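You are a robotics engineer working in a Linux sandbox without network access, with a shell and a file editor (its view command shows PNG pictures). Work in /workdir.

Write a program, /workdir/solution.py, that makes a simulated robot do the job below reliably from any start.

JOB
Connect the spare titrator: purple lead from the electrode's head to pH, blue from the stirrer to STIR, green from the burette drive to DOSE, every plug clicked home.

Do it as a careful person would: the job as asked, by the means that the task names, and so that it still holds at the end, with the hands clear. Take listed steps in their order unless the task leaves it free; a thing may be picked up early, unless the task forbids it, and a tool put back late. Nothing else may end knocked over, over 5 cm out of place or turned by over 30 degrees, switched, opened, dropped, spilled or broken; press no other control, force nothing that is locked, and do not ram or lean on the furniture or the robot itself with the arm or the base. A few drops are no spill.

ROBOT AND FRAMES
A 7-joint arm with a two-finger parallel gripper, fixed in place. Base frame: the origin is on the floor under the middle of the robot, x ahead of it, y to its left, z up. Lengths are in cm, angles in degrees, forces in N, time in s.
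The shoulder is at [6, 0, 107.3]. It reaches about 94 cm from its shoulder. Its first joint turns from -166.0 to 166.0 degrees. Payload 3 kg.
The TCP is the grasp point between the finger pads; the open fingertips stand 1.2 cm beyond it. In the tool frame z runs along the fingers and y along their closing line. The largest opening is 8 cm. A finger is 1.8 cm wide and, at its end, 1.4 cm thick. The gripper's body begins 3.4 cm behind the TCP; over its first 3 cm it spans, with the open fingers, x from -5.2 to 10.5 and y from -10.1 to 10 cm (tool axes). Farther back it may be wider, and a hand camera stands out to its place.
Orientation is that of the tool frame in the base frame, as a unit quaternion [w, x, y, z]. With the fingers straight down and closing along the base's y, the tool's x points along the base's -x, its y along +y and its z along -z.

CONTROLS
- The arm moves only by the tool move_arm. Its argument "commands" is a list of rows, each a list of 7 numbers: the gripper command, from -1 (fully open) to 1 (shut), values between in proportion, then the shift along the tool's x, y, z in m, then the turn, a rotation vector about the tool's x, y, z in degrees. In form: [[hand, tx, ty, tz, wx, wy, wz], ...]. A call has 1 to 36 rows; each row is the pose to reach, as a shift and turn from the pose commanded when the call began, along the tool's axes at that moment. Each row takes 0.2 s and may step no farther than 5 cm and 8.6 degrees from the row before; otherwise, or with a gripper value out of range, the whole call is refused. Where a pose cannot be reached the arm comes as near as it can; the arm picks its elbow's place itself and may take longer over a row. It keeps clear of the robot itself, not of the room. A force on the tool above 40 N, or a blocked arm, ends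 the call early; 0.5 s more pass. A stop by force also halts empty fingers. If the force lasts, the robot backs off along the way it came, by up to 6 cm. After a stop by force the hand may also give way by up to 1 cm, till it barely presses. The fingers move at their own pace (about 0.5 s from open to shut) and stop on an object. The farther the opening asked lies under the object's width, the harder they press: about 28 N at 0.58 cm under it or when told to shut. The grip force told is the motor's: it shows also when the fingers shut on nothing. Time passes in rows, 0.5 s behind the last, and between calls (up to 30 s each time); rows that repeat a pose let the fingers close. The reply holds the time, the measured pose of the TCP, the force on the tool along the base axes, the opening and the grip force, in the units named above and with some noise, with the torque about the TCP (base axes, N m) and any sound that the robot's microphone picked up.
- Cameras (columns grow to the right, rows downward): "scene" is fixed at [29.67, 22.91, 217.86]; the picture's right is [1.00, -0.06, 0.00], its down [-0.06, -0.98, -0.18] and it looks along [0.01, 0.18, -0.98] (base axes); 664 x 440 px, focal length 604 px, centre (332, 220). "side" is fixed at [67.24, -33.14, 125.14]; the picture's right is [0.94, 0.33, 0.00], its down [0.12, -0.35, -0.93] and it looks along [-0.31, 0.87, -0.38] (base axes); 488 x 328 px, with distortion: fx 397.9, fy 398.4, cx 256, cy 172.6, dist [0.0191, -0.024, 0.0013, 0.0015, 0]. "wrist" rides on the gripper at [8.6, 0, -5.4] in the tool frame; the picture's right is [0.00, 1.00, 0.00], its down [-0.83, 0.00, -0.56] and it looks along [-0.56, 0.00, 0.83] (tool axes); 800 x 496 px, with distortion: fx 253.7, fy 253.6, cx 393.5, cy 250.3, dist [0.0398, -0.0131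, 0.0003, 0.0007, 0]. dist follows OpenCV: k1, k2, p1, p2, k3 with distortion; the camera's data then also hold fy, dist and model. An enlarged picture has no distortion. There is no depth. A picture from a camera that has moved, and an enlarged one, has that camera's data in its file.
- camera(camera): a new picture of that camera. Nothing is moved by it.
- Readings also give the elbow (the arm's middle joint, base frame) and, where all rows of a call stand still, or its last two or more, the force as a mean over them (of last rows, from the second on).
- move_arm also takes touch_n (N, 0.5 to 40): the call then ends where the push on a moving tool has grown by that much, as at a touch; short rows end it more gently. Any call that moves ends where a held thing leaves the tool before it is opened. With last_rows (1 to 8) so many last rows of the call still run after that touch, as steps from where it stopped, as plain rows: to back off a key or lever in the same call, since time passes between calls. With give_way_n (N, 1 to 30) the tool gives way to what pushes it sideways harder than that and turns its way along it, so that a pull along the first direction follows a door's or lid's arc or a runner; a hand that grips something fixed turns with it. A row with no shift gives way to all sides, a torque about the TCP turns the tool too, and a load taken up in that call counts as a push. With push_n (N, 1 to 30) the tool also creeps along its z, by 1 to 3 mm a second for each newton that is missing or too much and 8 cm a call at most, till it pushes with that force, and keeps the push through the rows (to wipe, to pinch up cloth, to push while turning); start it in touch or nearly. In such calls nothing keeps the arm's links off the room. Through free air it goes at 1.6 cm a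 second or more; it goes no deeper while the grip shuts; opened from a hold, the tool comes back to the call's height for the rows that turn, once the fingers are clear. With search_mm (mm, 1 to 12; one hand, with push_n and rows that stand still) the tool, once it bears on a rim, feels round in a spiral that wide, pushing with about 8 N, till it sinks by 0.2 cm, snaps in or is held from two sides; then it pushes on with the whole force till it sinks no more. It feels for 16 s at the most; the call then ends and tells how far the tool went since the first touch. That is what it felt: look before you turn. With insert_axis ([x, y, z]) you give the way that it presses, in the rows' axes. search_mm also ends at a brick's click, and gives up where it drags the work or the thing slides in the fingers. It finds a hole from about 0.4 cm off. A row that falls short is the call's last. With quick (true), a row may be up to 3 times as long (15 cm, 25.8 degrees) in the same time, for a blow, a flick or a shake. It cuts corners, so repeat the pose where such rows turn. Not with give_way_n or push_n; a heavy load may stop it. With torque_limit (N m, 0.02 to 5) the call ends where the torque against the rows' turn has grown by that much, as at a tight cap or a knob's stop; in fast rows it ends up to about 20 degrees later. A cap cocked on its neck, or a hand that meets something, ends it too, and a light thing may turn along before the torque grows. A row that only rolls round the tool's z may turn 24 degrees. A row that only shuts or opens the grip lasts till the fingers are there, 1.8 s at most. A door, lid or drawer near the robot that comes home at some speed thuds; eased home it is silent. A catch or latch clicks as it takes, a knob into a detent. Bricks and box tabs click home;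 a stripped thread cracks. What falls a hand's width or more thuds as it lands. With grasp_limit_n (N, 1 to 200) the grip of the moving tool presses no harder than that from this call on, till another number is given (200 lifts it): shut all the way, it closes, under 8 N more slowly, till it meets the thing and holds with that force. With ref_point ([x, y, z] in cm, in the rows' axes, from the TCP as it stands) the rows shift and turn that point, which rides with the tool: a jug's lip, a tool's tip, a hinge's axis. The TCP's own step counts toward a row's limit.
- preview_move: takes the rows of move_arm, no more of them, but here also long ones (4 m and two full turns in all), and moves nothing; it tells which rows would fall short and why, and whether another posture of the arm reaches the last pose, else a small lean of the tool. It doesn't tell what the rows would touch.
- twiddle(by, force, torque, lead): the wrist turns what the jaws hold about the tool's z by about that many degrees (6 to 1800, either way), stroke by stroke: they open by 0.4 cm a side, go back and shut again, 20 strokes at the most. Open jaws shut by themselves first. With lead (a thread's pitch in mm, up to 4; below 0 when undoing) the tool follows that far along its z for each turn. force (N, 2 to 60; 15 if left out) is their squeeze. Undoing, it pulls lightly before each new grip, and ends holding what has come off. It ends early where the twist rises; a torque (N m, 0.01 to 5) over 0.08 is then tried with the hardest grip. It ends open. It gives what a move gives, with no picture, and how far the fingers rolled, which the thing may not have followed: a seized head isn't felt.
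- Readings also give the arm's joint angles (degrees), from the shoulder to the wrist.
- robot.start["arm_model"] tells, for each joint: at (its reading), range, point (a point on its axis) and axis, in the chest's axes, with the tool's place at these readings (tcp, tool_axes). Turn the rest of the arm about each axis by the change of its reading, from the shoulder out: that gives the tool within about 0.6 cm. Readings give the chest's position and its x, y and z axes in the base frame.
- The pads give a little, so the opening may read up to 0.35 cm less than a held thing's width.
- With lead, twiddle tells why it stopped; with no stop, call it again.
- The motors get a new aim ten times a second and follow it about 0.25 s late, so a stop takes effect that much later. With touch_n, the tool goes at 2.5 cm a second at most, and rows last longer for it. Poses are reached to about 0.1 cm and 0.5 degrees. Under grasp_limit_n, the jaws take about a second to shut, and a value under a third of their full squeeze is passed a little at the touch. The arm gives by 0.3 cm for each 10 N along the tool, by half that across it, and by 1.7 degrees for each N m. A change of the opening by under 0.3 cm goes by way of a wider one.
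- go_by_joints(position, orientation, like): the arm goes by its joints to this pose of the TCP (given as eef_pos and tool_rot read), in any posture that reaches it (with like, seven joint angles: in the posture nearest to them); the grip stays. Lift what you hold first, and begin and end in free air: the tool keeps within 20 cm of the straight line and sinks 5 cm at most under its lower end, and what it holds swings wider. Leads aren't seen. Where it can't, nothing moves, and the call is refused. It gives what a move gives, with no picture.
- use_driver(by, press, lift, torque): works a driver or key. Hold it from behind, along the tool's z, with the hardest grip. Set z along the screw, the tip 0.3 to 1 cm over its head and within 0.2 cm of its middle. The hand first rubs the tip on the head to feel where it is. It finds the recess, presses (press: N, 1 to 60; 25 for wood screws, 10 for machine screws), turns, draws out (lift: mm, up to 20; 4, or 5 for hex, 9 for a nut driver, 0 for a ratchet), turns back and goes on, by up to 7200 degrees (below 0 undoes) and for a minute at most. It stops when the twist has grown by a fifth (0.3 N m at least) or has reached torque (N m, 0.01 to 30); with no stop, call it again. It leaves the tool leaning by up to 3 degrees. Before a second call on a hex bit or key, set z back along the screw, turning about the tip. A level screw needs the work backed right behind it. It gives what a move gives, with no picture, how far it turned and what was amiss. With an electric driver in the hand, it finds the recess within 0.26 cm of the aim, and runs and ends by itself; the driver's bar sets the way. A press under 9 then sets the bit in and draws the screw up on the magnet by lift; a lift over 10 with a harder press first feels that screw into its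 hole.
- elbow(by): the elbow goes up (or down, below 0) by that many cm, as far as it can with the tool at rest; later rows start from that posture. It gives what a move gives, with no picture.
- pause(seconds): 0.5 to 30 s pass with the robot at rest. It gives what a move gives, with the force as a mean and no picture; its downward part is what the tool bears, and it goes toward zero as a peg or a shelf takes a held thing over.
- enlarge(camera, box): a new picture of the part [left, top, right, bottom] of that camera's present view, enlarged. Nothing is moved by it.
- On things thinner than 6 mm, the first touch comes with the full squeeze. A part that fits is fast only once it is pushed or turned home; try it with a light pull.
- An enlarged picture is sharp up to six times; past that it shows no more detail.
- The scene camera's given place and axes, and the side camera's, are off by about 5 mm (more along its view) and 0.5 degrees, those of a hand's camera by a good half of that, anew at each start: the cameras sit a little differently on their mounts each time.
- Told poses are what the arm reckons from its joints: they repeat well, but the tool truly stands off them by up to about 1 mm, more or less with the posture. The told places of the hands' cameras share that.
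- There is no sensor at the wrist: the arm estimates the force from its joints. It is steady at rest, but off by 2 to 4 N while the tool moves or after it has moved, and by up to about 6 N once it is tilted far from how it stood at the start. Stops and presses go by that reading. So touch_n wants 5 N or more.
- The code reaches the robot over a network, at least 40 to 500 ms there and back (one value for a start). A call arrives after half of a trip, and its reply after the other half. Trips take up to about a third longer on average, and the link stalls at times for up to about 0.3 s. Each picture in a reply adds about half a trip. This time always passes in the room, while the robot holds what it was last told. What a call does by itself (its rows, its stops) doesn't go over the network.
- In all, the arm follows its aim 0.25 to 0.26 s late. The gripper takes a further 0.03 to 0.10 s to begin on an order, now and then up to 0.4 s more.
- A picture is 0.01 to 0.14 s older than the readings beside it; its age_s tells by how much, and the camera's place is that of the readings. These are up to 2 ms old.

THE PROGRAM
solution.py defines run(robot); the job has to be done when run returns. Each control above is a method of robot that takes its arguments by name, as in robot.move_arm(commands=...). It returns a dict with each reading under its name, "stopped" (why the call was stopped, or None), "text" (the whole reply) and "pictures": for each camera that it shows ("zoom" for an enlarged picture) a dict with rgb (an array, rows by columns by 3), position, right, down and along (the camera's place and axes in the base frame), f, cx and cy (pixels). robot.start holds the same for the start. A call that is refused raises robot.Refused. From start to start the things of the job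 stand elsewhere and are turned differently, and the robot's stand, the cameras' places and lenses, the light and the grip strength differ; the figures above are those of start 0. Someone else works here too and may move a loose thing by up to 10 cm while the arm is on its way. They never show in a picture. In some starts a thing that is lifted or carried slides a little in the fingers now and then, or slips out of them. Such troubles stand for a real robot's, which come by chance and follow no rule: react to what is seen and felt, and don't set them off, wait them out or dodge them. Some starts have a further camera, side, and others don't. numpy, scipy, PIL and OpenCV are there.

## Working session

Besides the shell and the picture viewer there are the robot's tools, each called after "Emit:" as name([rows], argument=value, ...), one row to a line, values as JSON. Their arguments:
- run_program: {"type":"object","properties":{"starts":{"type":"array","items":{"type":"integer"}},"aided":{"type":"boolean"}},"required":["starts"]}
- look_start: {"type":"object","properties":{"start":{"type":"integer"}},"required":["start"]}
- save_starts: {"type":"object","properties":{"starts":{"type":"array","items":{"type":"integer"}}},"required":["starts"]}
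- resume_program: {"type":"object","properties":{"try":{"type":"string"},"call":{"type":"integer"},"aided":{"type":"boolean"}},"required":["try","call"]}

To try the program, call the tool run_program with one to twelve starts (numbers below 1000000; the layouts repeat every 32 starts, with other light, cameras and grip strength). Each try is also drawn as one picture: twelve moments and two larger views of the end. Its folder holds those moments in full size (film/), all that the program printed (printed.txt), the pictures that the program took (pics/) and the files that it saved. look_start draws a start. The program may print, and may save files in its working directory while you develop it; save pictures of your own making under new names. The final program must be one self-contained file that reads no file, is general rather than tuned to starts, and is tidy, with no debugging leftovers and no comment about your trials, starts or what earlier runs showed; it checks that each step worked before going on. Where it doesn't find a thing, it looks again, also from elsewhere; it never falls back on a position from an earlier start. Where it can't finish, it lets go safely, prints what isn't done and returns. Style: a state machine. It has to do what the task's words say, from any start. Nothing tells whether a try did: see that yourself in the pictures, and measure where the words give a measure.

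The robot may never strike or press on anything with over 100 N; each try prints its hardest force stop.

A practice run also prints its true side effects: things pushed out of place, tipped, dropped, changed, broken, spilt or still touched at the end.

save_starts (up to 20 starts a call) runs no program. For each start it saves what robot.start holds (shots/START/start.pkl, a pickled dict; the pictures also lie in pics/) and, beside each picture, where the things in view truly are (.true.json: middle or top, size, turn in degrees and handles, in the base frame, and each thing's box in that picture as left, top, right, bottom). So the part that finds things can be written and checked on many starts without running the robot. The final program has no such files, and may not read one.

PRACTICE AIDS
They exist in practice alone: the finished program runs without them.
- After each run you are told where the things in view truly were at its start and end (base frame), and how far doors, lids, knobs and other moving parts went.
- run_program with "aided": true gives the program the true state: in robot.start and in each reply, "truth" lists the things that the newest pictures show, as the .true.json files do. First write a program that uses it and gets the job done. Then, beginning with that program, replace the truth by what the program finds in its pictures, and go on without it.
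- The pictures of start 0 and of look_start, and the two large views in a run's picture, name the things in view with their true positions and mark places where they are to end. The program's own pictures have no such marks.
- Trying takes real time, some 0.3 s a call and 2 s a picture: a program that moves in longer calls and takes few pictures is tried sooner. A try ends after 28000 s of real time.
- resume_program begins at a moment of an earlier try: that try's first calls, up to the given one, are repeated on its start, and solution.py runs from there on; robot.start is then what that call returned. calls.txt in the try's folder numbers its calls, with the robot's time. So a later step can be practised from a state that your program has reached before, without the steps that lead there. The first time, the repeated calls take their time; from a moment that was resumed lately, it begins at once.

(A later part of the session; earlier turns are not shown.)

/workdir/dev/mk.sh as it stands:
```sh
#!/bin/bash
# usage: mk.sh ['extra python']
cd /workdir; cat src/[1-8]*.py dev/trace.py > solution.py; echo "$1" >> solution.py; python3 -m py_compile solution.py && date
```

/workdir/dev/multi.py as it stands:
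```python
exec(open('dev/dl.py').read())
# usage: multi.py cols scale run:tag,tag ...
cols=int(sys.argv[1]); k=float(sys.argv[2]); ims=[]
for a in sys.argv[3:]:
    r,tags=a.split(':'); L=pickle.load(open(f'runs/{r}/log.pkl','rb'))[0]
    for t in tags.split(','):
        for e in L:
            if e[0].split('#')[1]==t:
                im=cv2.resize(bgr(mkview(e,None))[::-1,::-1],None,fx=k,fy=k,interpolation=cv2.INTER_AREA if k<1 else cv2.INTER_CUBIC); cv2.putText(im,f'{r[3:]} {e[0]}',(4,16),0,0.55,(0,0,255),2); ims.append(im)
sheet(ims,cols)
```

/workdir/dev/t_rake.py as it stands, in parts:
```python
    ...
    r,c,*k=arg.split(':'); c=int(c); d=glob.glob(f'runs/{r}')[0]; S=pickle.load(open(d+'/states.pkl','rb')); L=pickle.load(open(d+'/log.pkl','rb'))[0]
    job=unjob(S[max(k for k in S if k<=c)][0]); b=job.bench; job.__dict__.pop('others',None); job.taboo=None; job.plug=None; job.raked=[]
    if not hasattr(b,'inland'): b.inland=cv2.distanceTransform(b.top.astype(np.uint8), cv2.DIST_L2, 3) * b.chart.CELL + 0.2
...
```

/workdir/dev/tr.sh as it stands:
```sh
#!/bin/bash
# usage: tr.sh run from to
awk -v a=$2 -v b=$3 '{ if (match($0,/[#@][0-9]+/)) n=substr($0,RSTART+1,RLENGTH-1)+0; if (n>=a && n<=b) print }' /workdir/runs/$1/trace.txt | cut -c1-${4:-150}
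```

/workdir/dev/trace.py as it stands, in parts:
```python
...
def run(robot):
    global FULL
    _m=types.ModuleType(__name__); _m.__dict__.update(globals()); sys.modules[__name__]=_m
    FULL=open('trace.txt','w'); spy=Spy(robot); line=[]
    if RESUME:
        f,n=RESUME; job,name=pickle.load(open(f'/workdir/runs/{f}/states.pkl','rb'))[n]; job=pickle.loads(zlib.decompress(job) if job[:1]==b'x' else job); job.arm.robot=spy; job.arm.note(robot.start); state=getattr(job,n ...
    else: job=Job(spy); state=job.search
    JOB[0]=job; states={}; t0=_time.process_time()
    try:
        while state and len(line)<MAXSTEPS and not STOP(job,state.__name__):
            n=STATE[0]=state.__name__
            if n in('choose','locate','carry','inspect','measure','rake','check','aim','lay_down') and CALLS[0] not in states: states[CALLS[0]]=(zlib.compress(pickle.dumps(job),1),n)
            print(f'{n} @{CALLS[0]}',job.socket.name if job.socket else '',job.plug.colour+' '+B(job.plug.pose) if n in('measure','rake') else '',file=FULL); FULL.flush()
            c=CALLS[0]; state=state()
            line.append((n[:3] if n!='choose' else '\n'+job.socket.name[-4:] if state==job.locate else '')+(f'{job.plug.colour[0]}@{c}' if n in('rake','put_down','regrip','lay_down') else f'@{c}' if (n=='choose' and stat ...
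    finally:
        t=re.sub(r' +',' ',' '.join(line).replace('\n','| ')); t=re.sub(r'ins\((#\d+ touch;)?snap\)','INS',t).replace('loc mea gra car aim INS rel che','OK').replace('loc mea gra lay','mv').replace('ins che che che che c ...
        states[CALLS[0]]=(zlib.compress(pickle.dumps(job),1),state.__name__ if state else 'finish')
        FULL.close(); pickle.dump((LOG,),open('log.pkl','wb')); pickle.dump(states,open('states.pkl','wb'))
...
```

```bash
cd /workdir && sed -i "s/job.__dict__.pop('others',None);/job.__dict__.pop('others',None); job.__dict__.pop('spot',None);/" dev/t_rake.py && sed -i "s/job.arm.robot=spy;/job.__dict__.setdefault('taboo',None); job.__dict__.pop('spot',None); job.arm.robot=spy;/" dev/trace.py && python3 dev/t_rake.py 027_start35:43 027_start35:80:3 027_start32:98 027_start44:36 026_start9:154; dev/mk.sh
```

```text
027_start35:43 measure purple u18.6 v8.7 h111 grip u17.0 v8.1 h63 z1.79 op 4.5 spot u18.5 v9.5 h63 0.7s
027_start35:80:3 measure blue u-1.6 v8.6 h-127 grip u-0.6 v7.8 h38 z1.52 op 2.4 spot u-2.9 v12.5 h-81 0.4s
027_start32:98 measure blue u33.5 v7.5 h95 grip u31.8 v7.4 h40 z1.50 op 5.4 spot u33.4 v10.9 h72 0.4s
027_start44:36 measure purple u22.3 v9.6 h104 grip u20.6 v9.2 h56 z1.54 op 4.5 spot u22.2 v10.7 h71 0.5s
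026_start9:154 measure green u14.0 v8.4 h74 grip u12.4 v8.9 h26 z1.49 op 5.1 spot u14.0 v13.4 h74 0.4s
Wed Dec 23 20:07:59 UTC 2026
```

Emit:
run_program(starts=[64,47,48,50,52,53,54,57])

```text
start 64: the program ran to its end; ended at 300 s after 216 calls; force stops 0; side effects: none; picture: runs/028_start64/film.png
truly, at the start (base frame, cm): green lead middle [39.6, 42.4, 74.3]; green plug middle [22.2, 56.5, 74.6], turned 50.0 degrees; green plug middle [56.8, 27.9, 74.6], turned -130.0 degrees; blue lead middle [33.4, 53.9, 74.3]; blue plug middle [18.0, 70.3, 74.7], turned 47.0 degrees; blue plug middle [48.7, 37.3, 74.7], turned -137.0 degrees; purple lead middle [35.6, 51.5, 74.4]; purple plug middle [15.6, 65.4, 74.7], turned 46.0 degrees; purple plug middle [55.8, 37.7, 74.7], turned -125.0 degrees
truly, at the end (base frame, cm): green lead middle [44.8, 38.2, 76.3]; green plug middle [47.9, 49.3, 79.0], turned -45.0 degrees; green plug middle [60.3, 36.9, 79.0], turned -45.0 degrees; blue lead middle [31.5, 52.2, 76.4]; blue plug middle [28.6, 68.9, 79.0], turned -45.0 degrees; blue plug middle [44.5, 53.0, 79.0], turned -44.0 degrees; purple lead middle [33.6, 64.4, 86.6]; purple plug middle [33.4, 73.8, 94.5], turned -155.0 degrees; purple plug middle [40.8, 56.4, 79.0], turned -44.0 degrees; green case middle [67.4, 13.6, 74.8], turned -51.0 degrees; tin middle [73.4, 19.7, 74.8], turned -30.0 degrees
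truly, parts that move: mailer left inner wall turns from 90 (shut) to 0 (open) degrees: 0 at the start, 0 to 0 on the way, 0 at the end; mailer left wall top turns from 90 (shut) to 0 (open) degrees: 0 at the start, 0 to 0 on the way, 0 at the end; mailer left outer wall turns from 90 (shut) to 0 (open) degrees: 0 at the start, 0 to 0 on the way, 0 at the end; mailer left back ear turns from 90 (shut) to 0 (open) degrees: 0 at the start, 0 to 0 on the way, 0 at the end
 | pH@15 mvb@24 rakp@32 mvp@46 OK | head@72 OK | rrer@98 mvb@107 OK | STIR@133 OK | rive@153 OK | DOSE@172 loc mea gra car(#182 the held thing left the tool; the commanded pose is now the me) OK END cpu 20 MB 426 plugged [1, 1, 1, 1, 1, 1]

start 47: the program ran to its end; ended at 282 s after 199 calls; force stops 0; side effects: none; picture: runs/028_start47/film.png
truly, at the start (base frame, cm): green lead middle [29.6, 30.7, 74.3]; green plug middle [14.1, 47.0, 74.6], turned 43.0 degrees; green plug middle [44.8, 14.2, 74.6], turned -137.0 degrees; blue lead middle [28.4, 40.6, 74.3]; blue plug middle [11.3, 55.5, 74.7], turned 48.0 degrees; blue plug middle [45.2, 25.4, 74.7], turned -132.0 degrees; purple lead middle [42.4, 36.5, 74.3]; purple plug middle [26.0, 54.7, 74.7], turned 41.0 degrees; purple plug middle [58.3, 17.9, 74.7], turned -139.0 degrees
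truly, at the end (base frame, cm): green lead middle [41.2, 27.6, 76.4]; green plug middle [44.4, 38.7, 79.0], turned -45.0 degrees; green plug middle [56.7, 26.3, 79.0], turned -46.0 degrees; blue lead middle [28.0, 41.6, 76.4]; blue plug middle [25.1, 58.3, 79.0], turned -45.0 degrees; blue plug middle [41.0, 42.4, 79.0], turned -45.0 degrees; purple lead middle [31.4, 52.5, 85.1]; purple plug middle [29.9, 63.1, 94.5], turned 50.0 degrees; purple plug middle [37.3, 45.8, 79.0], turned -45.0 degrees; green case middle [63.9, 3.0, 74.8], turned -51.0 degrees; tin middle [69.9, 9.1, 74.8], turned -30.0 degrees
truly, parts that move: mailer left inner wall turns from 90 (shut) to 0 (open) degrees: 0 at the start, 0 to 0 on the way, 0 at the end; mailer left wall top turns from 90 (shut) to 0 (open) degrees: 0 at the start, 0 to 0 on the way, 0 at the end; mailer left outer wall turns from 90 (shut) to 0 (open) degrees: 0 at the start, 0 to 0 on the way, 0 at the end; mailer left front ear turns from 90 (shut) to 0 (open) degrees: -0 at the start, -0 to -0 on the way, -0 at the end; mailer left back ear turns from 90 (shut) to 0 (open) degrees: 0 at the start, 0 to 0 on the way, 0 at the end
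 | pH@15 mvg@24 mvp@40 OK | head@66 mvp@76 loc(#83 short;#84 short;JOINTS) mea gra car aim INS rel che | rrer@107 OK | STIR@127 OK | rive@146 OK | DOSE@166 OK END cpu 19 MB 427 plugged [1, 1, 1, 1, 1, 1]

start 48: the program ran to its end; ended at 263 s after 193 calls; force stops 0; side effects: none; picture: runs/028_start48/film.png
truly, at the start (base frame, cm): green lead middle [48.8, 1.7, 74.3]; green plug middle [48.5, 24.1, 74.6], turned 0.0 degrees; green plug middle [48.7, -20.8, 74.6], turned -180.0 degrees; blue lead middle [62.4, 11.6, 74.3]; blue plug middle [60.8, 34.2, 74.7], turned 11.0 degrees; blue plug middle [61.0, -11.0, 74.7], turned 175.0 degrees; purple lead middle [60.0, 0.0, 74.3]; purple plug middle [58.9, 24.3, 74.7], turned 9.0 degrees; purple plug middle [58.6, -24.4, 74.7], turned 177.0 degrees; square titrant bottle middle [59.3, 43.5, 78.4], turned -90.0 degrees; head thumb nut middle [50.8, 44.5, 74.8], turned -90.0 degrees
truly, at the end (base frame, cm): green lead middle [52.4, -13.0, 76.5]; green plug middle [63.7, -4.0, 79.0], turned -90.0 degrees; green plug middle [63.7, -21.5, 79.0], turned -90.0 degrees; blue lead middle [53.0, 12.3, 76.6]; blue plug middle [64.0, 23.5, 79.0], turned -91.0 degrees; blue plug middle [64.0, 1.0, 78.9], turned -90.0 degrees; purple lead middle [65.0, 17.0, 86.6]; purple plug middle [70.8, 23.5, 94.5], turned 170.0 degrees; purple plug middle [63.8, 6.0, 79.0], turned -90.0 degrees; green case middle [52.3, -43.0, 74.8], turned -96.0 degrees; tin middle [60.8, -43.0, 74.8], turned -75.0 degrees
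truly, parts that move: mailer left inner wall turns from 90 (shut) to 0 (open) degrees: 0 at the start, 0 to 0 on the way, 0 at the end; mailer left wall top turns from 90 (shut) to 0 (open) degrees: 0 at the start, 0 to 0 on the way, 0 at the end; mailer left outer wall turns from 90 (shut) to 0 (open) degrees: 0 at the start, 0 to 0 on the way, 0 at the end; mailer left back ear turns from 90 (shut) to 0 (open) degrees: 0 at the start, 0 to 0 on the way, 0 at the end
 | pH@15 mvp@24(#28 touch) OK | head@49 mvp@58 OK | rrer@86 mvb@95 OK | STIR@121 OK | rive@140 OK | DOSE@160 OK END cpu 18 MB 426 plugged [1, 1, 1, 1, 1, 1]

start 50: the program ran to its end; ended at 280 s after 207 calls; force stops 1, the hardest at 40 N; side effects: none; picture: runs/028_start50/film.png
truly, at the start (base frame, cm): green lead middle [31.4, 35.6, 74.3]; green plug middle [15.5, 51.5, 74.6], turned 45.0 degrees; green plug middle [47.0, 19.5, 74.6], turned -135.0 degrees; blue lead middle [30.4, 54.4, 74.3]; blue plug middle [16.5, 71.7, 74.7], turned 51.0 degrees; blue plug middle [43.7, 36.3, 74.7], turned -134.0 degrees; purple lead middle [33.4, 52.5, 74.4]; purple plug middle [13.9, 67.2, 74.7], turned 48.0 degrees; purple plug middle [51.9, 36.5, 74.7], turned -130.0 degrees
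truly, at the end (base frame, cm): green lead middle [42.6, 31.5, 76.5]; green plug middle [44.4, 45.8, 79.0], turned -45.0 degrees; green plug middle [56.8, 33.4, 79.0], turned -45.0 degrees; blue lead middle [25.3, 49.7, 76.6]; blue plug middle [25.1, 65.4, 79.0], turned -45.0 degrees; blue plug middle [41.0, 49.5, 79.0], turned -45.0 degrees; purple lead middle [30.2, 60.9, 86.2]; purple plug middle [29.9, 70.2, 94.5], turned -149.0 degrees; purple plug middle [37.3, 52.9, 78.9], turned -45.0 degrees; green case middle [63.9, 10.1, 74.8], turned -51.0 degrees; tin middle [69.9, 16.1, 74.8], turned -30.0 degrees
truly, parts that move: mailer left inner wall turns from 90 (shut) to 0 (open) degrees: 0 at the start, 0 to 0 on the way, 0 at the end; mailer left wall top turns from 90 (shut) to 0 (open) degrees: 0 at the start, 0 to 0 on the way, 0 at the end; mailer left outer wall turns from 90 (shut) to 0 (open) degrees: 0 at the start, 0 to 0 on the way, 0 at the end; mailer left front ear turns from 90 (shut) to 0 (open) degrees: -0 at the start, -0 to -0 on the way, -0 at the end; mailer left back ear turns from 90 (shut) to 0 (open) degrees: 0 at the start, 0 to 0 on the way, 0 at the end
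 | pH@15 rakp@17 OK | head@41 mvp@50 OK | rrer@78 rakb@80(#83 limit at 40 N) mvb@94 OK | STIR@120 mvg@129 OK | rive@155 OK | DOSE@175 OK END cpu 20 MB 426 plugged [1, 1, 1, 1, 1, 1]

start 52: the program ran to its end; ended at 438 s after 308 calls; force stops 0; side effects: none; picture: runs/028_start52/film.png
truly, at the start (base frame, cm): green lead middle [31.7, 30.1, 74.3]; green plug middle [17.1, 47.2, 74.6], turned 40.0 degrees; green plug middle [45.9, 12.8, 74.6], turned -140.0 degrees; blue lead middle [25.9, 46.2, 74.3]; blue plug middle [11.8, 64.0, 74.7], turned 38.0 degrees; blue plug middle [39.7, 28.2, 74.7], turned -142.0 degrees; purple lead middle [39.9, 37.0, 74.3]; purple plug middle [22.8, 54.5, 74.7], turned 44.0 degrees; purple plug middle [56.7, 19.2, 74.7], turned -136.0 degrees
truly, at the end (base frame, cm): green lead middle [43.6, 33.0, 83.3]; green plug middle [44.3, 38.7, 79.0], turned -46.0 degrees; green plug middle [56.7, 26.3, 79.0], turned -45.0 degrees; blue lead middle [25.5, 42.8, 76.1]; blue plug middle [25.0, 58.3, 79.0], turned -45.0 degrees; blue plug middle [41.0, 42.4, 79.0], turned -45.0 degrees; purple lead middle [34.4, 48.6, 90.3]; purple plug middle [29.9, 63.1, 94.5], turned -98.0 degrees; purple plug middle [37.3, 45.8, 79.0], turned -45.0 degrees; green case middle [63.9, 3.1, 74.8], turned -51.0 degrees; tin middle [69.9, 9.1, 74.8], turned -30.0 degrees
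truly, parts that move: mailer left inner wall turns from 90 (shut) to 0 (open) degrees: 0 at the start, 0 to 0 on the way, 0 at the end; mailer left wall top turns from 90 (shut) to 0 (open) degrees: 0 at the start, 0 to 0 on the way, 0 at the end; mailer left outer wall turns from 90 (shut) to 0 (open) degrees: 0 at the start, 0 to 0 on the way, 0 at the end; mailer left front ear turns from 90 (shut) to 0 (open) degrees: -0 at the start, -0 to -0 on the way, -0 at the end; mailer left back ear turns from 90 (shut) to 0 (open) degrees: 0 at the start, 0 to 0 on the way, 0 at the end
 | pH@15 mvg@24 mvp@39(#43 the held thing left the tool; the commanded pose is now the me) loc(#46 short;#48 short;JOINTS) rakp@51 loc loc loc | rrer@76 rakb@78 OK | STIR@102 OK | rive@122 loc loc loc | DOSE@142 OK ins che che che ins | pH@174 mvp@184 mvg@199 OK | head@225 rakp@227 mvp@241 OK | rive@269 OK END cpu 41 MB 426 plugged [1, 1, 1, 1, 1, 1]

start 53: the program ran to its end; ended at 359 s after 225 calls; force stops 1, the hardest at 40 N; side effects: none; picture: runs/028_start53/film.png
truly, at the start (base frame, cm): green lead middle [40.0, 30.8, 74.3]; green plug middle [22.4, 44.8, 74.6], turned 51.0 degrees; green plug middle [57.3, 16.5, 74.6], turned -129.0 degrees; blue lead middle [36.4, 48.6, 74.3]; blue plug middle [23.1, 67.0, 74.7], turned 35.0 degrees; blue plug middle [49.3, 30.0, 74.7], turned -144.0 degrees; purple lead middle [38.8, 39.7, 74.3]; purple plug middle [17.7, 52.0, 74.7], turned 59.0 degrees; purple plug middle [59.8, 27.1, 74.7], turned -121.0 degrees; square titrant bottle middle [14.7, 69.2, 78.4], turned -45.0 degrees; head thumb nut middle [8.0, 63.9, 74.8], turned -45.0 degrees
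truly, at the end (base frame, cm): green lead middle [49.7, 24.4, 76.5]; green plug middle [51.4, 38.7, 79.0], turned -45.0 degrees; green plug middle [63.8, 26.3, 79.0], turned -45.0 degrees; blue lead middle [33.3, 45.9, 77.3]; blue plug middle [32.1, 58.3, 79.0], turned -46.0 degrees; blue plug middle [48.1, 42.4, 79.0], turned 136.0 degrees; purple lead middle [36.8, 53.9, 84.8]; purple plug middle [37.0, 63.1, 94.5], turned -40.0 degrees; purple plug middle [44.4, 45.8, 78.9], turned -45.0 degrees; green case middle [70.9, 3.1, 74.8], turned -51.0 degrees; tin middle [76.9, 9.1, 74.8], turned -30.0 degrees
truly, parts that move: mailer left inner wall turns from 90 (shut) to 0 (open) degrees: 0 at the start, 0 to 0 on the way, 0 at the end; mailer left wall top turns from 90 (shut) to 0 (open) degrees: 0 at the start, 0 to 0 on the way, 0 at the end; mailer left outer wall turns from 90 (shut) to 0 (open) degrees: 0 at the start, 0 to 0 on the way, 0 at the end; mailer left back ear turns from 90 (shut) to 0 (open) degrees: 0 at the start, 0 to 0 on the way, 0 at the end
 | pH@15 mvp@24 OK | head@50 mvp@59 mvg@74 OK | rrer@102 rakb@104(#107 limit at 40 N) rakb@111 loc mea(#119 short;JOINTS) gra car aim INS rel che | STIR@138 mvb@147 OK | rive@172 OK | DOSE@192 OK END cpu 22 MB 426 plugged [1, 1, 1, 1, 1, 1]

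start 54: the program ran to its end; ended at 284 s after 208 calls; force stops 0; side effects: none; picture: runs/028_start54/film.png
truly, at the start (base frame, cm): green lead middle [27.2, 41.8, 74.3]; green plug middle [10.4, 56.7, 74.6], turned 48.0 degrees; green plug middle [43.7, 26.6, 74.6], turned -132.0 degrees; blue lead middle [27.3, 58.0, 74.3]; blue plug middle [7.2, 68.6, 74.7], turned 60.0 degrees; blue plug middle [46.4, 46.0, 74.7], turned -126.0 degrees; purple lead middle [35.9, 46.8, 74.4]; purple plug middle [20.4, 65.8, 74.7], turned 31.0 degrees; purple plug middle [52.4, 28.7, 74.7], turned -136.0 degrees
truly, at the end (base frame, cm): green lead middle [37.8, 37.8, 76.3]; green plug middle [40.8, 49.3, 79.0], turned -45.0 degrees; green plug middle [53.2, 36.9, 79.0], turned -45.0 degrees; blue lead middle [24.9, 52.0, 76.7]; blue plug middle [21.6, 68.9, 79.0], turned -45.0 degrees; blue plug middle [37.4, 53.0, 79.0], turned -45.0 degrees; purple lead middle [26.4, 66.3, 85.7]; purple plug middle [26.4, 73.8, 94.5], turned 49.0 degrees; purple plug middle [33.8, 56.4, 79.0], turned -45.0 degrees; green case middle [60.3, 13.7, 74.8], turned -51.0 degrees; tin middle [66.3, 19.7, 74.8], turned -30.0 degrees
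truly, parts that move: mailer left inner wall turns from 90 (shut) to 0 (open) degrees: 0 at the start, 0 to 0 on the way, 0 at the end; mailer left wall top turns from 90 (shut) to 0 (open) degrees: 0 at the start, 0 to 0 on the way, 0 at the end; mailer left outer wall turns from 90 (shut) to 0 (open) degrees: 0 at the start, 0 to 0 on the way, 0 at the end; mailer left back ear turns from 90 (shut) to 0 (open) degrees: 0 at the start, 0 to 0 on the way, 0 at the end; mailer left front ear turns from 90 (shut) to 0 (open) degrees: -0 at the start, -0 to -0 on the way, -0 at the end
 | pH@15 mvp@24 OK | head@49 mvp@59(#63 touch) mvp@74 OK | rrer@102 OK | STIR@121 rakb@123 rakb@130 OK | rive@155 OK | DOSE@175 OK END cpu 20 MB 426 plugged [1, 1, 1, 1, 1, 1]

start 57: the program ran to its end; ended at 340 s after 226 calls; force stops 0; side effects: none; picture: runs/028_start57/film.png
truly, at the start (base frame, cm): green lead middle [19.5, 36.2, 74.3]; green plug middle [5.1, 53.4, 74.6], turned 39.0 degrees; green plug middle [33.6, 18.7, 74.6], turned -141.0 degrees; blue lead middle [19.3, 56.3, 74.3]; blue plug middle [3.1, 72.3, 74.7], turned 45.0 degrees; blue plug middle [35.2, 40.1, 74.7], turned -135.0 degrees; purple lead middle [17.9, 50.2, 74.3]; purple plug middle [-0.1, 66.8, 74.7], turned 47.0 degrees; purple plug middle [35.6, 33.2, 74.7], turned -133.0 degrees; tin middle [55.7, 16.1, 74.8], turned -30.0 degrees
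truly, at the end (base frame, cm): green lead middle [27.0, 34.6, 76.4]; green plug middle [30.2, 45.8, 79.0], turned -45.0 degrees; green plug middle [42.6, 33.4, 79.0], turned -46.0 degrees; blue lead middle [14.0, 48.6, 76.5]; blue plug middle [11.0, 65.4, 79.0], turned -45.0 degrees; blue plug middle [26.9, 49.5, 79.0], turned -44.0 degrees; purple lead middle [16.2, 61.4, 86.2]; purple plug middle [15.8, 70.2, 94.5], turned -133.0 degrees; purple plug middle [23.2, 52.9, 79.0], turned -45.0 degrees; green case middle [49.7, 10.1, 74.8], turned -51.0 degrees; tin middle [55.7, 16.1, 74.8], turned -30.0 degrees
truly, parts that move: mailer left inner wall turns from 90 (shut) to 0 (open) degrees: 0 at the start, 0 to 0 on the way, 0 at the end; mailer left wall top turns from 90 (shut) to 0 (open) degrees: 0 at the start, 0 to 0 on the way, 0 at the end; mailer left outer wall turns from 90 (shut) to 0 (open) degrees: 0 at the start, 0 to 0 on the way, 0 at the end; mailer left front ear turns from 90 (shut) to 0 (open) degrees: -0 at the start, -0 to -0 on the way, -0 at the end; mailer left back ear turns from 90 (shut) to 0 (open) degrees: 0 at the start, 0 to 0 on the way, 0 at the end
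 | pH@15 mvp@24 loc(#31 short;#32 short;#33 short;JOINTS) mea gra car aim INS rel che | head@54 mvp@63 OK | rrer@91 rakb@93 mvb@107 OK | STIR@133 mvb@142 OK | rive@167 OK(#185 short;JOINTS) | DOSE@190 OK(#209 short;JOINTS) END cpu 20 MB 426 plugged [1, 1, 1, 1, 1, 1]
```

```bash
cd /workdir && dev/tr.sh 028_start52 32 62 135 | grep -v "^locate\|^grasp" | sed 's/ \[[-0-9, ]*\]  / /'; dev/tr.sh 028_start50 80 84 135 | sed 's/ \[[-0-9, ]*\]  / /';  dev/tr.sh 028_start53 104 108 135| sed 's/ \[[-0-9, ]*\]  / /'; dev/tr.sh 028_start64 180 182 135| sed 's/ \[[-0-9, ]*\]  / /'; python3 dev/multi.py 3 0.6 028_start52:17,32,36,51,58,124,177 028_start50:80 028_start53:104
```

```text
measure @32 pH purple u-29.13 v6.59 z0.64 h-91
   #33 t44 move 15 u-27.59 v6.50 z19.63 h-106 F [0, 1, 0] w 2.43  
     fit_lying_plug u-29.03 v6.65 z0.65 h-91 dip 0.0 seen 0.98
   #35 t48 move 14 u-27.40 v7.60 z4.08 h-36 F [1, 1, 2] w 5.42  
     fit_lying_plug u-29.00 v6.64 z0.72 h-91 dip -0.1 seen 0.96
   #37 t49 move 1 u-27.25 v6.64 z2.70 h-36 F [1, 1, 3] w 5.42  
   #38 t51 move 5 u-27.32 v6.62 z1.62 h-36 F [2, 1, 2] w 5.42  
   #39 t52 move 2 u-27.32 v6.61 z1.65 h-36 F [2, 1, 3] w 1.21  
lay_down @39 pH 
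     plan_spot purple u-29.00 v6.64 z0.72 h-91 -> u-22.00 v14.61 z0.65 h-90
   #40 t54 move 2 u-27.28 v6.67 z3.57 h-36 F [1, 1, 2] w 1.21  
   #41 t56 move 9 u-19.63 v14.58 z3.53 h-90 F [2, 0, 2] w 1.21  
   #42 t57 move 1 u-19.61 v14.60 z2.87 h-90 F [2, 0, 2] w 1.21  
   #43 t58 move 5 u-19.60 v14.63 z2.60 h-90 F [1, 1, 1] w 0.0 stopped in row 3: the held thing left th
   #44 t60 move 2 u-19.61 v14.62 z2.59 h-90 F [2, 1, 1] w 2.81  
   #45 t61 move 4 u-19.57 v14.60 z7.62 h-90 F [1, 2, 1] w 2.81  
   #46 t62 move 16 u-19.63 v14.73 z12.70 h-89 F [1, 1, 2] w 2.81  
   #47 t63 move 1 u-19.64 v15.00 z12.73 h-90 F [2, 1, 3] w 2.81  
   #48 t64 move 3 u-19.63 v15.08 z13.67 h-90 F [2, 2, 3] w 2.81  
   #49 t68 go_b 0 u-13.71 v15.98 z29.99 h-0 F [-1, 0, 1] w 2.81  
   #50 t69 move 2 u-13.97 v10.03 z27.00 h-0 F [-1, 1, 0] w 2.81  
     plan_rake plug u-26.12 v15.86 z0.65 h-90 -> NONE
     plan_rake plug u-26.12 v15.86 z0.65 h-90 -> NONE
     plan_rake plug u-24.11 v14.31 z0.65 h-97 -> op 0.0 u-11.42 v10.39 z1.51 h0 => u-11.42 v15.39 z1.51 h0
rake @51 pH purple u-24.11 v14.31 z0.65 h-97
     plan_rake plug u-24.11 v14.31 z0.65 h-97 -> op 0.0 u-11.42 v10.39 z1.51 h0 => u-11.42 v15.39 z1.51 h0
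   #52 t74 move 8 u-11.50 v11.24 z4.01 h-0 F [0, 0, 2] w 0.0  
   #53 t74 move 1 u-11.44 v10.45 z2.68 h-0 F [1, -1, 2] w 0.0  
   #54 t76 move 5 u-11.39 v10.39 z1.60 h0 F [0, 0, 2] w 0.0  
   #55 t78 move 6 u-11.40 v15.38 z1.49 h-0 F [1, 0, 1] w 0.0  
   #56 t79 move 2 u-11.42 v15.38 z6.49 h0 F [1, 1, 1] w 0.0  
   #57 t82 move 8 u-11.38 v10.09 z27.03 h-0 F [0, 1, 0] w 0.0  
     plan_rake plug u-26.04 v15.81 z0.65 h-80 -> NONE
     plan_rake plug u-26.04 v15.81 z0.65 h-80 -> NONE
     plan_rake plug u-24.20 v14.49 z0.65 h-77 -> NONE
     plan_rake plug u-24.20 v14.49 z0.65 h-77 -> NONE
   #59 t84 move 2 u-8.99 v9.94 z26.98 h-0 F [0, 0, 0] w 0.0  
     plan_rake plug u-26.07 v15.78 z0.65 h-80 -> NONE
     plan_rake plug u-26.07 v15.78 z0.65 h-80 -> NONE
     plan_rake plug u-24.22 v14.52 z0.65 h-78 -> NONE
     plan_rake plug u-24.22 v14.52 z0.65 h-78 -> NONE
   #61 t87 move 4 u-26.00 v9.93 z26.96 h-0 F [1, 0, 0] w 0.0  
     plan_rake plug u-26.02 v15.81 z0.65 h-80 -> NONE
     plan_rake plug u-26.02 v15.81 z0.65 h-80 -> NONE
     plan_rake plug u-24.04 v14.48 z0.65 h-76 -> NONE
     plan_rake plug u-24.04 v14.48 z0.65 h-76 -> NONE
rake @80 the stirrer blue u34.31 v2.79 z0.64 h93
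     plan_rake plug u34.31 v2.79 z0.64 h93 -> op 7.6 u22.96 v3.13 z1.50 h-15 => u22.96 v8.13 z1.50 h-15
   #81 t113 move 10 u22.83 v4.17 z3.92 h-15 F [0, 0, -2] w 7.62  
   #82 t114 move 1 u22.98 v3.07 z2.71 h-15 F [1, -1, -1] w 7.62  
   #83 t116 move 6 u22.93 v3.14 z1.51 h-15 F [0, 0, -1] w 7.62 stopped in row 6: the force on the tool
   #84 t118 move 6 u22.93 v8.09 z1.52 h-15 F [0, 0, 0] w 7.62  
rake @104 the stirrer blue u39.99 v-1.64 z0.64 h41
     plan_rake plug u39.99 v-1.64 z0.64 h41 -> op 7.6 u28.91 v3.16 z1.51 h0 => u28.91 v14.16 z1.51 h0
   #105 t163 move 8 u28.88 v4.18 z3.94 h0 F [2, 2, 3] w 7.56  
   #106 t164 move 1 u28.89 v3.26 z2.80 h-0 F [2, 0, 2] w 7.56  
   #107 t166 move 6 u28.91 v3.14 z1.48 h-0 F [3, 0, 3] w 7.56 stopped in row 6: the force on the tool 
   #108 t170 move 12 u28.89 v14.14 z1.53 h-0 F [5, -1, 4] w 7.56  
   #180 t252 move 5 u11.55 v14.80 z1.53 h84 F [0, -1, 1] w 2.26  
   #181 t253 move 2 u11.54 v14.79 z1.53 h84 F [0, 0, 1] w 1.63  
carry @181 DOSE 
   #182 t255 move 18 u8.31 v13.54 z14.95 h68 F [0, 0, 1] w 0.0 stopped in row 7: the held thing left th
```

View /workdir/view/a.png

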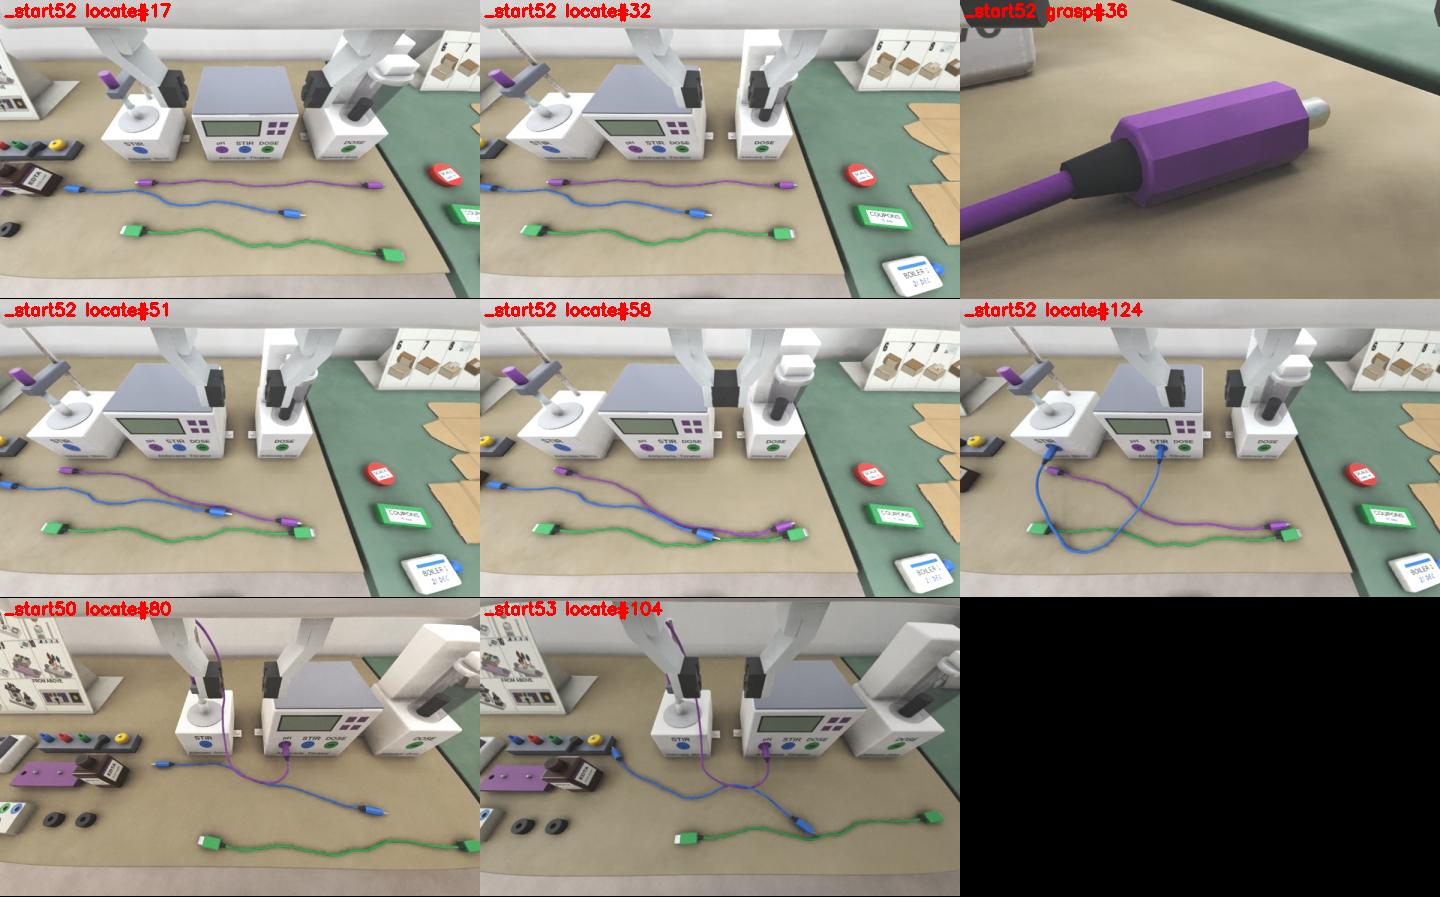

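```bash
cd /workdir; ls; wc -l src/*.py; cat src/10_base.py src/20_view.py
```

```text
__pycache__
dev
old
pics
runs
shots
solution.py
src
start0
view
   80 src/10_base.py
  168 src/20_view.py
   48 src/30_pads.py
  100 src/40_sockets.py
  220 src/50_plugs.py
  200 src/60_bench.py
  209 src/65_hand.py
   96 src/70_arm.py
  399 src/80_job.py
 1520 total
"""Connects the titrator's three leads, working from the hand camera alone.

Lengths are in cm, angles in degrees, forces in N.
"""
import itertools
from collections import namedtuple
from functools import cached_property, lru_cache

import cv2
import numpy as np
from scipy.optimize import least_squares
from scipy.spatial.transform import Rotation

UP = np.array([0.0, 0.0, 1.0])
HUES = {"purple": (265, 335), "blue": (195, 240), "green": (95, 160)}


# ---------------------------------------------------------------- geometry

def unit(vector):
    return np.asarray(vector, float) / np.linalg.norm(vector)


def wrap(angle):
    return (angle + 180.0) % 360.0 - 180.0


def rotation(vector):
    return Rotation.from_rotvec(vector, degrees=True).as_matrix()


def rotation_vector(matrix):
    return Rotation.from_matrix(matrix).as_rotvec(degrees=True)


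def level_axes(heading, dip=0.0, roll=0.0):
    """Axes with x along a heading (dipping by dip), y to its left and z on top."""
    return Rotation.from_euler("ZYX", [heading, dip, roll], degrees=True).as_matrix()


def hand_axes(lean):
    """The tool's axes in those of a held plug: camera behind, hand leaning back by lean."""
    return rotation([0, 180 - lean, 0])


class Pose:
    """A place and three axes (the columns of R)."""

    def __init__(self, p, R=None):
        self.p = np.array(p, float)
        self.R = np.eye(3) if R is None else np.array(R, float)

    def __call__(self, points):
        return np.asarray(points, float) @ self.R.T + self.p

    def __mul__(self, other):
        return Pose(self(other.p), self.R @ other.R)

    def inverse(self):
        return Pose(-self.p @ self.R, self.R.T)

    def local(self, points):
        return (np.asarray(points, float) - self.p) @ self.R

    def shifted(self, vector):
        return Pose(self.p + vector, self.R)

    def nudged(self, step):
        """Shifted by step[:3] and turned by step[3:], both in its own axes."""
        return self * Pose(step[:3], rotation(step[3:]))

    @property
    def heading(self):
        return float(np.degrees(np.arctan2(self.R[1, 0], self.R[0, 0])))

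    @property
    def dip(self):
        return float(np.degrees(np.arcsin(-self.R[2, 0])))


# ---------------------------------------------------------------- pictures

class Optics:
    """What is learnt about the hand camera: its true seat on the mount and its colour cast."""

    def __init__(self):
        self.seat = np.zeros(6)
        self.gain = np.ones(3, np.float32)


class View:
    """A picture of the hand camera, with the pose and opening of the hand that took it."""

    def __init__(self, picture, tool, opening, optics):
        self.raw, self.tool, self.opening, self.optics = picture["rgb"], tool, opening, optics
        axes = np.column_stack([picture["right"], picture["down"], picture["along"]])
        self.told = Pose(picture["position"], axes)
        self.focal = np.array([picture["f"], picture.get("fy", picture["f"])], float)
        self.centre = np.array([picture["cx"], picture["cy"]], float) - 0.5
        self.dist = np.array(picture.get("dist", np.zeros(5)), float)
        self.size = np.array(self.raw.shape[1::-1])

    @property
    def camera(self):
        return self.told.nudged(self.optics.seat)

    def project(self, points):
        """Pixels of base frame points; those behind the camera land far outside."""
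        q = self.camera.local(points)
        x, y = (np.clip(q[..., i] / np.maximum(q[..., 2], 1e-3), -2.2, 2.2) for i in (0, 1))
        k1, k2, p1, p2, k3 = self.dist
        r2 = x * x + y * y
        s = np.minimum(r2, 4.0)
        radial = 1 + s * (k1 + s * (k2 + s * k3))
        bent = np.stack([x * radial + 2 * p1 * x * y + p2 * (r2 + 2 * x * x),
                         y * radial + 2 * p2 * x * y + p1 * (r2 + 2 * y * y)], axis=-1)
        return np.where(q[..., 2:] > 0.1, bent * self.focal + self.centre, -1e4)

    def rays(self, pixels):
        flat = ((np.asarray(pixels, float) - self.centre) / self.focal).reshape(-1, 1, 2)
        flat = cv2.undistortPoints(flat, np.eye(3), self.dist).reshape(-1, 2)
        rays = np.column_stack([flat, np.ones(len(flat))]) @ self.camera.R.T
        return rays / np.linalg.norm(rays, axis=1, keepdims=True)

    def on_plane(self, pixels, point, normal=UP):
        rays, eye = self.rays(pixels), self.camera.p
        return eye + rays * (np.dot(point - eye, normal) / (rays @ normal))[:, None]

    def shows(self, pixels, border=2):
        return np.all((pixels >= border) & (pixels <= self.size - 1 - border), axis=-1)

    def scale(self, point):
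        """Pixels to the cm at a point."""
        return self.focal[0] / max(self.camera.local(point)[2], 1.0)

    @cached_property
    def rgb(self):
        return cv2.GaussianBlur(self.raw.astype(np.float32), (0, 0), 0.7) * self.optics.gain

    @cached_property
    def dark(self):
        return -self.rgb.mean(axis=2)

    @cached_property
    def hsv(self):
        return cv2.cvtColor(self.rgb / 255, cv2.COLOR_RGB2HSV)

    @cached_property
    def masks(self):
        """For each lead, 1 where a pixel has its colour."""
        hue, saturation, value = cv2.split(self.hsv)
        vivid = (saturation > 0.3) & (saturation * value > 0.05)
        return {colour: (vivid & (hue > low) & (hue < high)).astype(np.float32) for colour, (low, high) in HUES.items()}

    @cached_property
    def tints(self):
        """For each lead, how strongly a pixel leans toward its colour."""
        r, g, b = cv2.split(self.rgb)
        return {"purple": np.minimum(r, b) - g, "green": g - np.maximum(r, b), "blue": np.minimum(b - r, b + g - 2 * r)}

    def purity(self, colour):
        """From 0 to 1, how surely a pixel has a lead's colour, in light or shade."""
        share = self.tints[colour] / (12 - self.dark)
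        return np.clip((share / max(np.percentile(share, 98), 0.3) - 0.08) / 0.35, 0, 1).astype(np.float32)


def sample(image, pixels):
    """The image's values at an array of pixels."""
    grid = np.asarray(pixels, np.float32)
    rows = grid.reshape(len(grid), -1, 2)
    values = cv2.remap(image, rows, None, cv2.INTER_LINEAR, borderMode=cv2.BORDER_REPLICATE)
    return values.reshape(grid.shape[:-1] + image.shape[2:])


class Outline:
    """Points on the edges of a model, each with its edge's direction and a point on the inner side."""

    def __init__(self, points, tangents, inner):
        self.points, self.tangents = np.array(points, float), np.array(tangents, float)
        self.inner = np.broadcast_to(inner, self.points.shape).astype(float)

    @classmethod
    def of_segments(cls, segments, count):
        """From (start, end, inner point) triples."""
        share = ((np.arange(count) + 0.5) / count)[None, :, None]
        start, end, inner = np.array(segments, float).transpose(1, 0, 2)[:, :, None]
        points = start + share * (end - start)
        spread = lambda a: np.broadcast_to(a, points.shape).reshape(-1, 3)
        return cls(spread(points), spread(end - start), spread(inner))

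    @classmethod
    def of_circle(cls, radius, count, x=0.0):
        """A circle round the model's x axis."""
        angle = np.linspace(0, 2 * np.pi, count, endpoint=False)
        rim = np.column_stack([0 * angle, np.cos(angle), np.sin(angle)])
        return cls(radius * rim + [x, 0, 0], np.cross([1, 0, 0], rim), [x, 0, 0])

    def __add__(self, other):
        return Outline(*(np.vstack([getattr(self, name), getattr(other, name)])
                         for name in ("points", "tangents", "inner")))

    def only(self, keep):
        return Outline(self.points[keep], self.tangents[keep], self.inner[keep])

    def inside_out(self):
        return Outline(self.points, self.tangents, 1.1 * self.points - 0.1 * self.inner)

    def drawn(self, view, pose):
        """The points' pixels and the outward normals there."""
        pixels = view.project(pose(self.points))
        along = view.project(pose(self.points + 0.01 * self.tangents)) - pixels
        normals = along[:, ::-1] * [1, -1] / (np.linalg.norm(along, axis=1, keepdims=True) + 1e-9)
        outward = np.sum(normals * (pixels - view.project(pose(self.inner))), axis=1)
        return pixels, normals * np.where(outward < 0, -1, 1)[:, None]


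class Match:
    """The steps down in a score image that lie within reach (pixels) of a model's outline."""

    def __init__(self, view, score, outline, pose, reach, least):
        pixels, normals = outline.drawn(view, pose)
        steps = np.arange(-reach - 1.5, reach + 1.51, 0.5)
        profile = sample(score, pixels[:, None] + steps[None, :, None] * normals[:, None])
        drop, steps = profile[:, :-4] - profile[:, 4:], steps[2:-2]
        best = 1 + np.argmax((drop * (1 - 0.4 * (steps / (reach + 1)) ** 2))[:, 1:-1], axis=1)
        before, peak, after = (drop[np.arange(len(best)), best + i] for i in (-1, 0, 1))
        offset = steps[best] + np.clip(0.25 * (after - before) / (2 * peak - before - after + 1e-6), -0.5, 0.5)
        keep = (peak > least) & (peak >= np.maximum(before, after)) & view.shows(pixels)
        self.view, self.tried = view, len(pixels)
        self.points, self.normals = outline.points[keep], normals[keep]
        self.found = (pixels + offset[:, None] * normals)[keep]

    def misses(self, pose):
        return np.sum((self.view.project(pose(self.points)) - self.found) * self.normals, axis=1)

    def agreement(self, pose, within):
        """The share of the outline that lies on an edge of the picture."""
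        return np.sum(np.abs(self.misses(pose)) < within) / max(self.tried, 1)


def solve(misses, start, prior):
    """Least squares that let stray edges go but keep to the prior (a function of the unknowns)."""
    def residuals(x):
        m = misses(x)
        return np.concatenate([np.sign(m) * np.sqrt(np.log1p(m * m)), prior(x)])
    return least_squares(residuals, start, x_scale="jac", max_nfev=25).x
```

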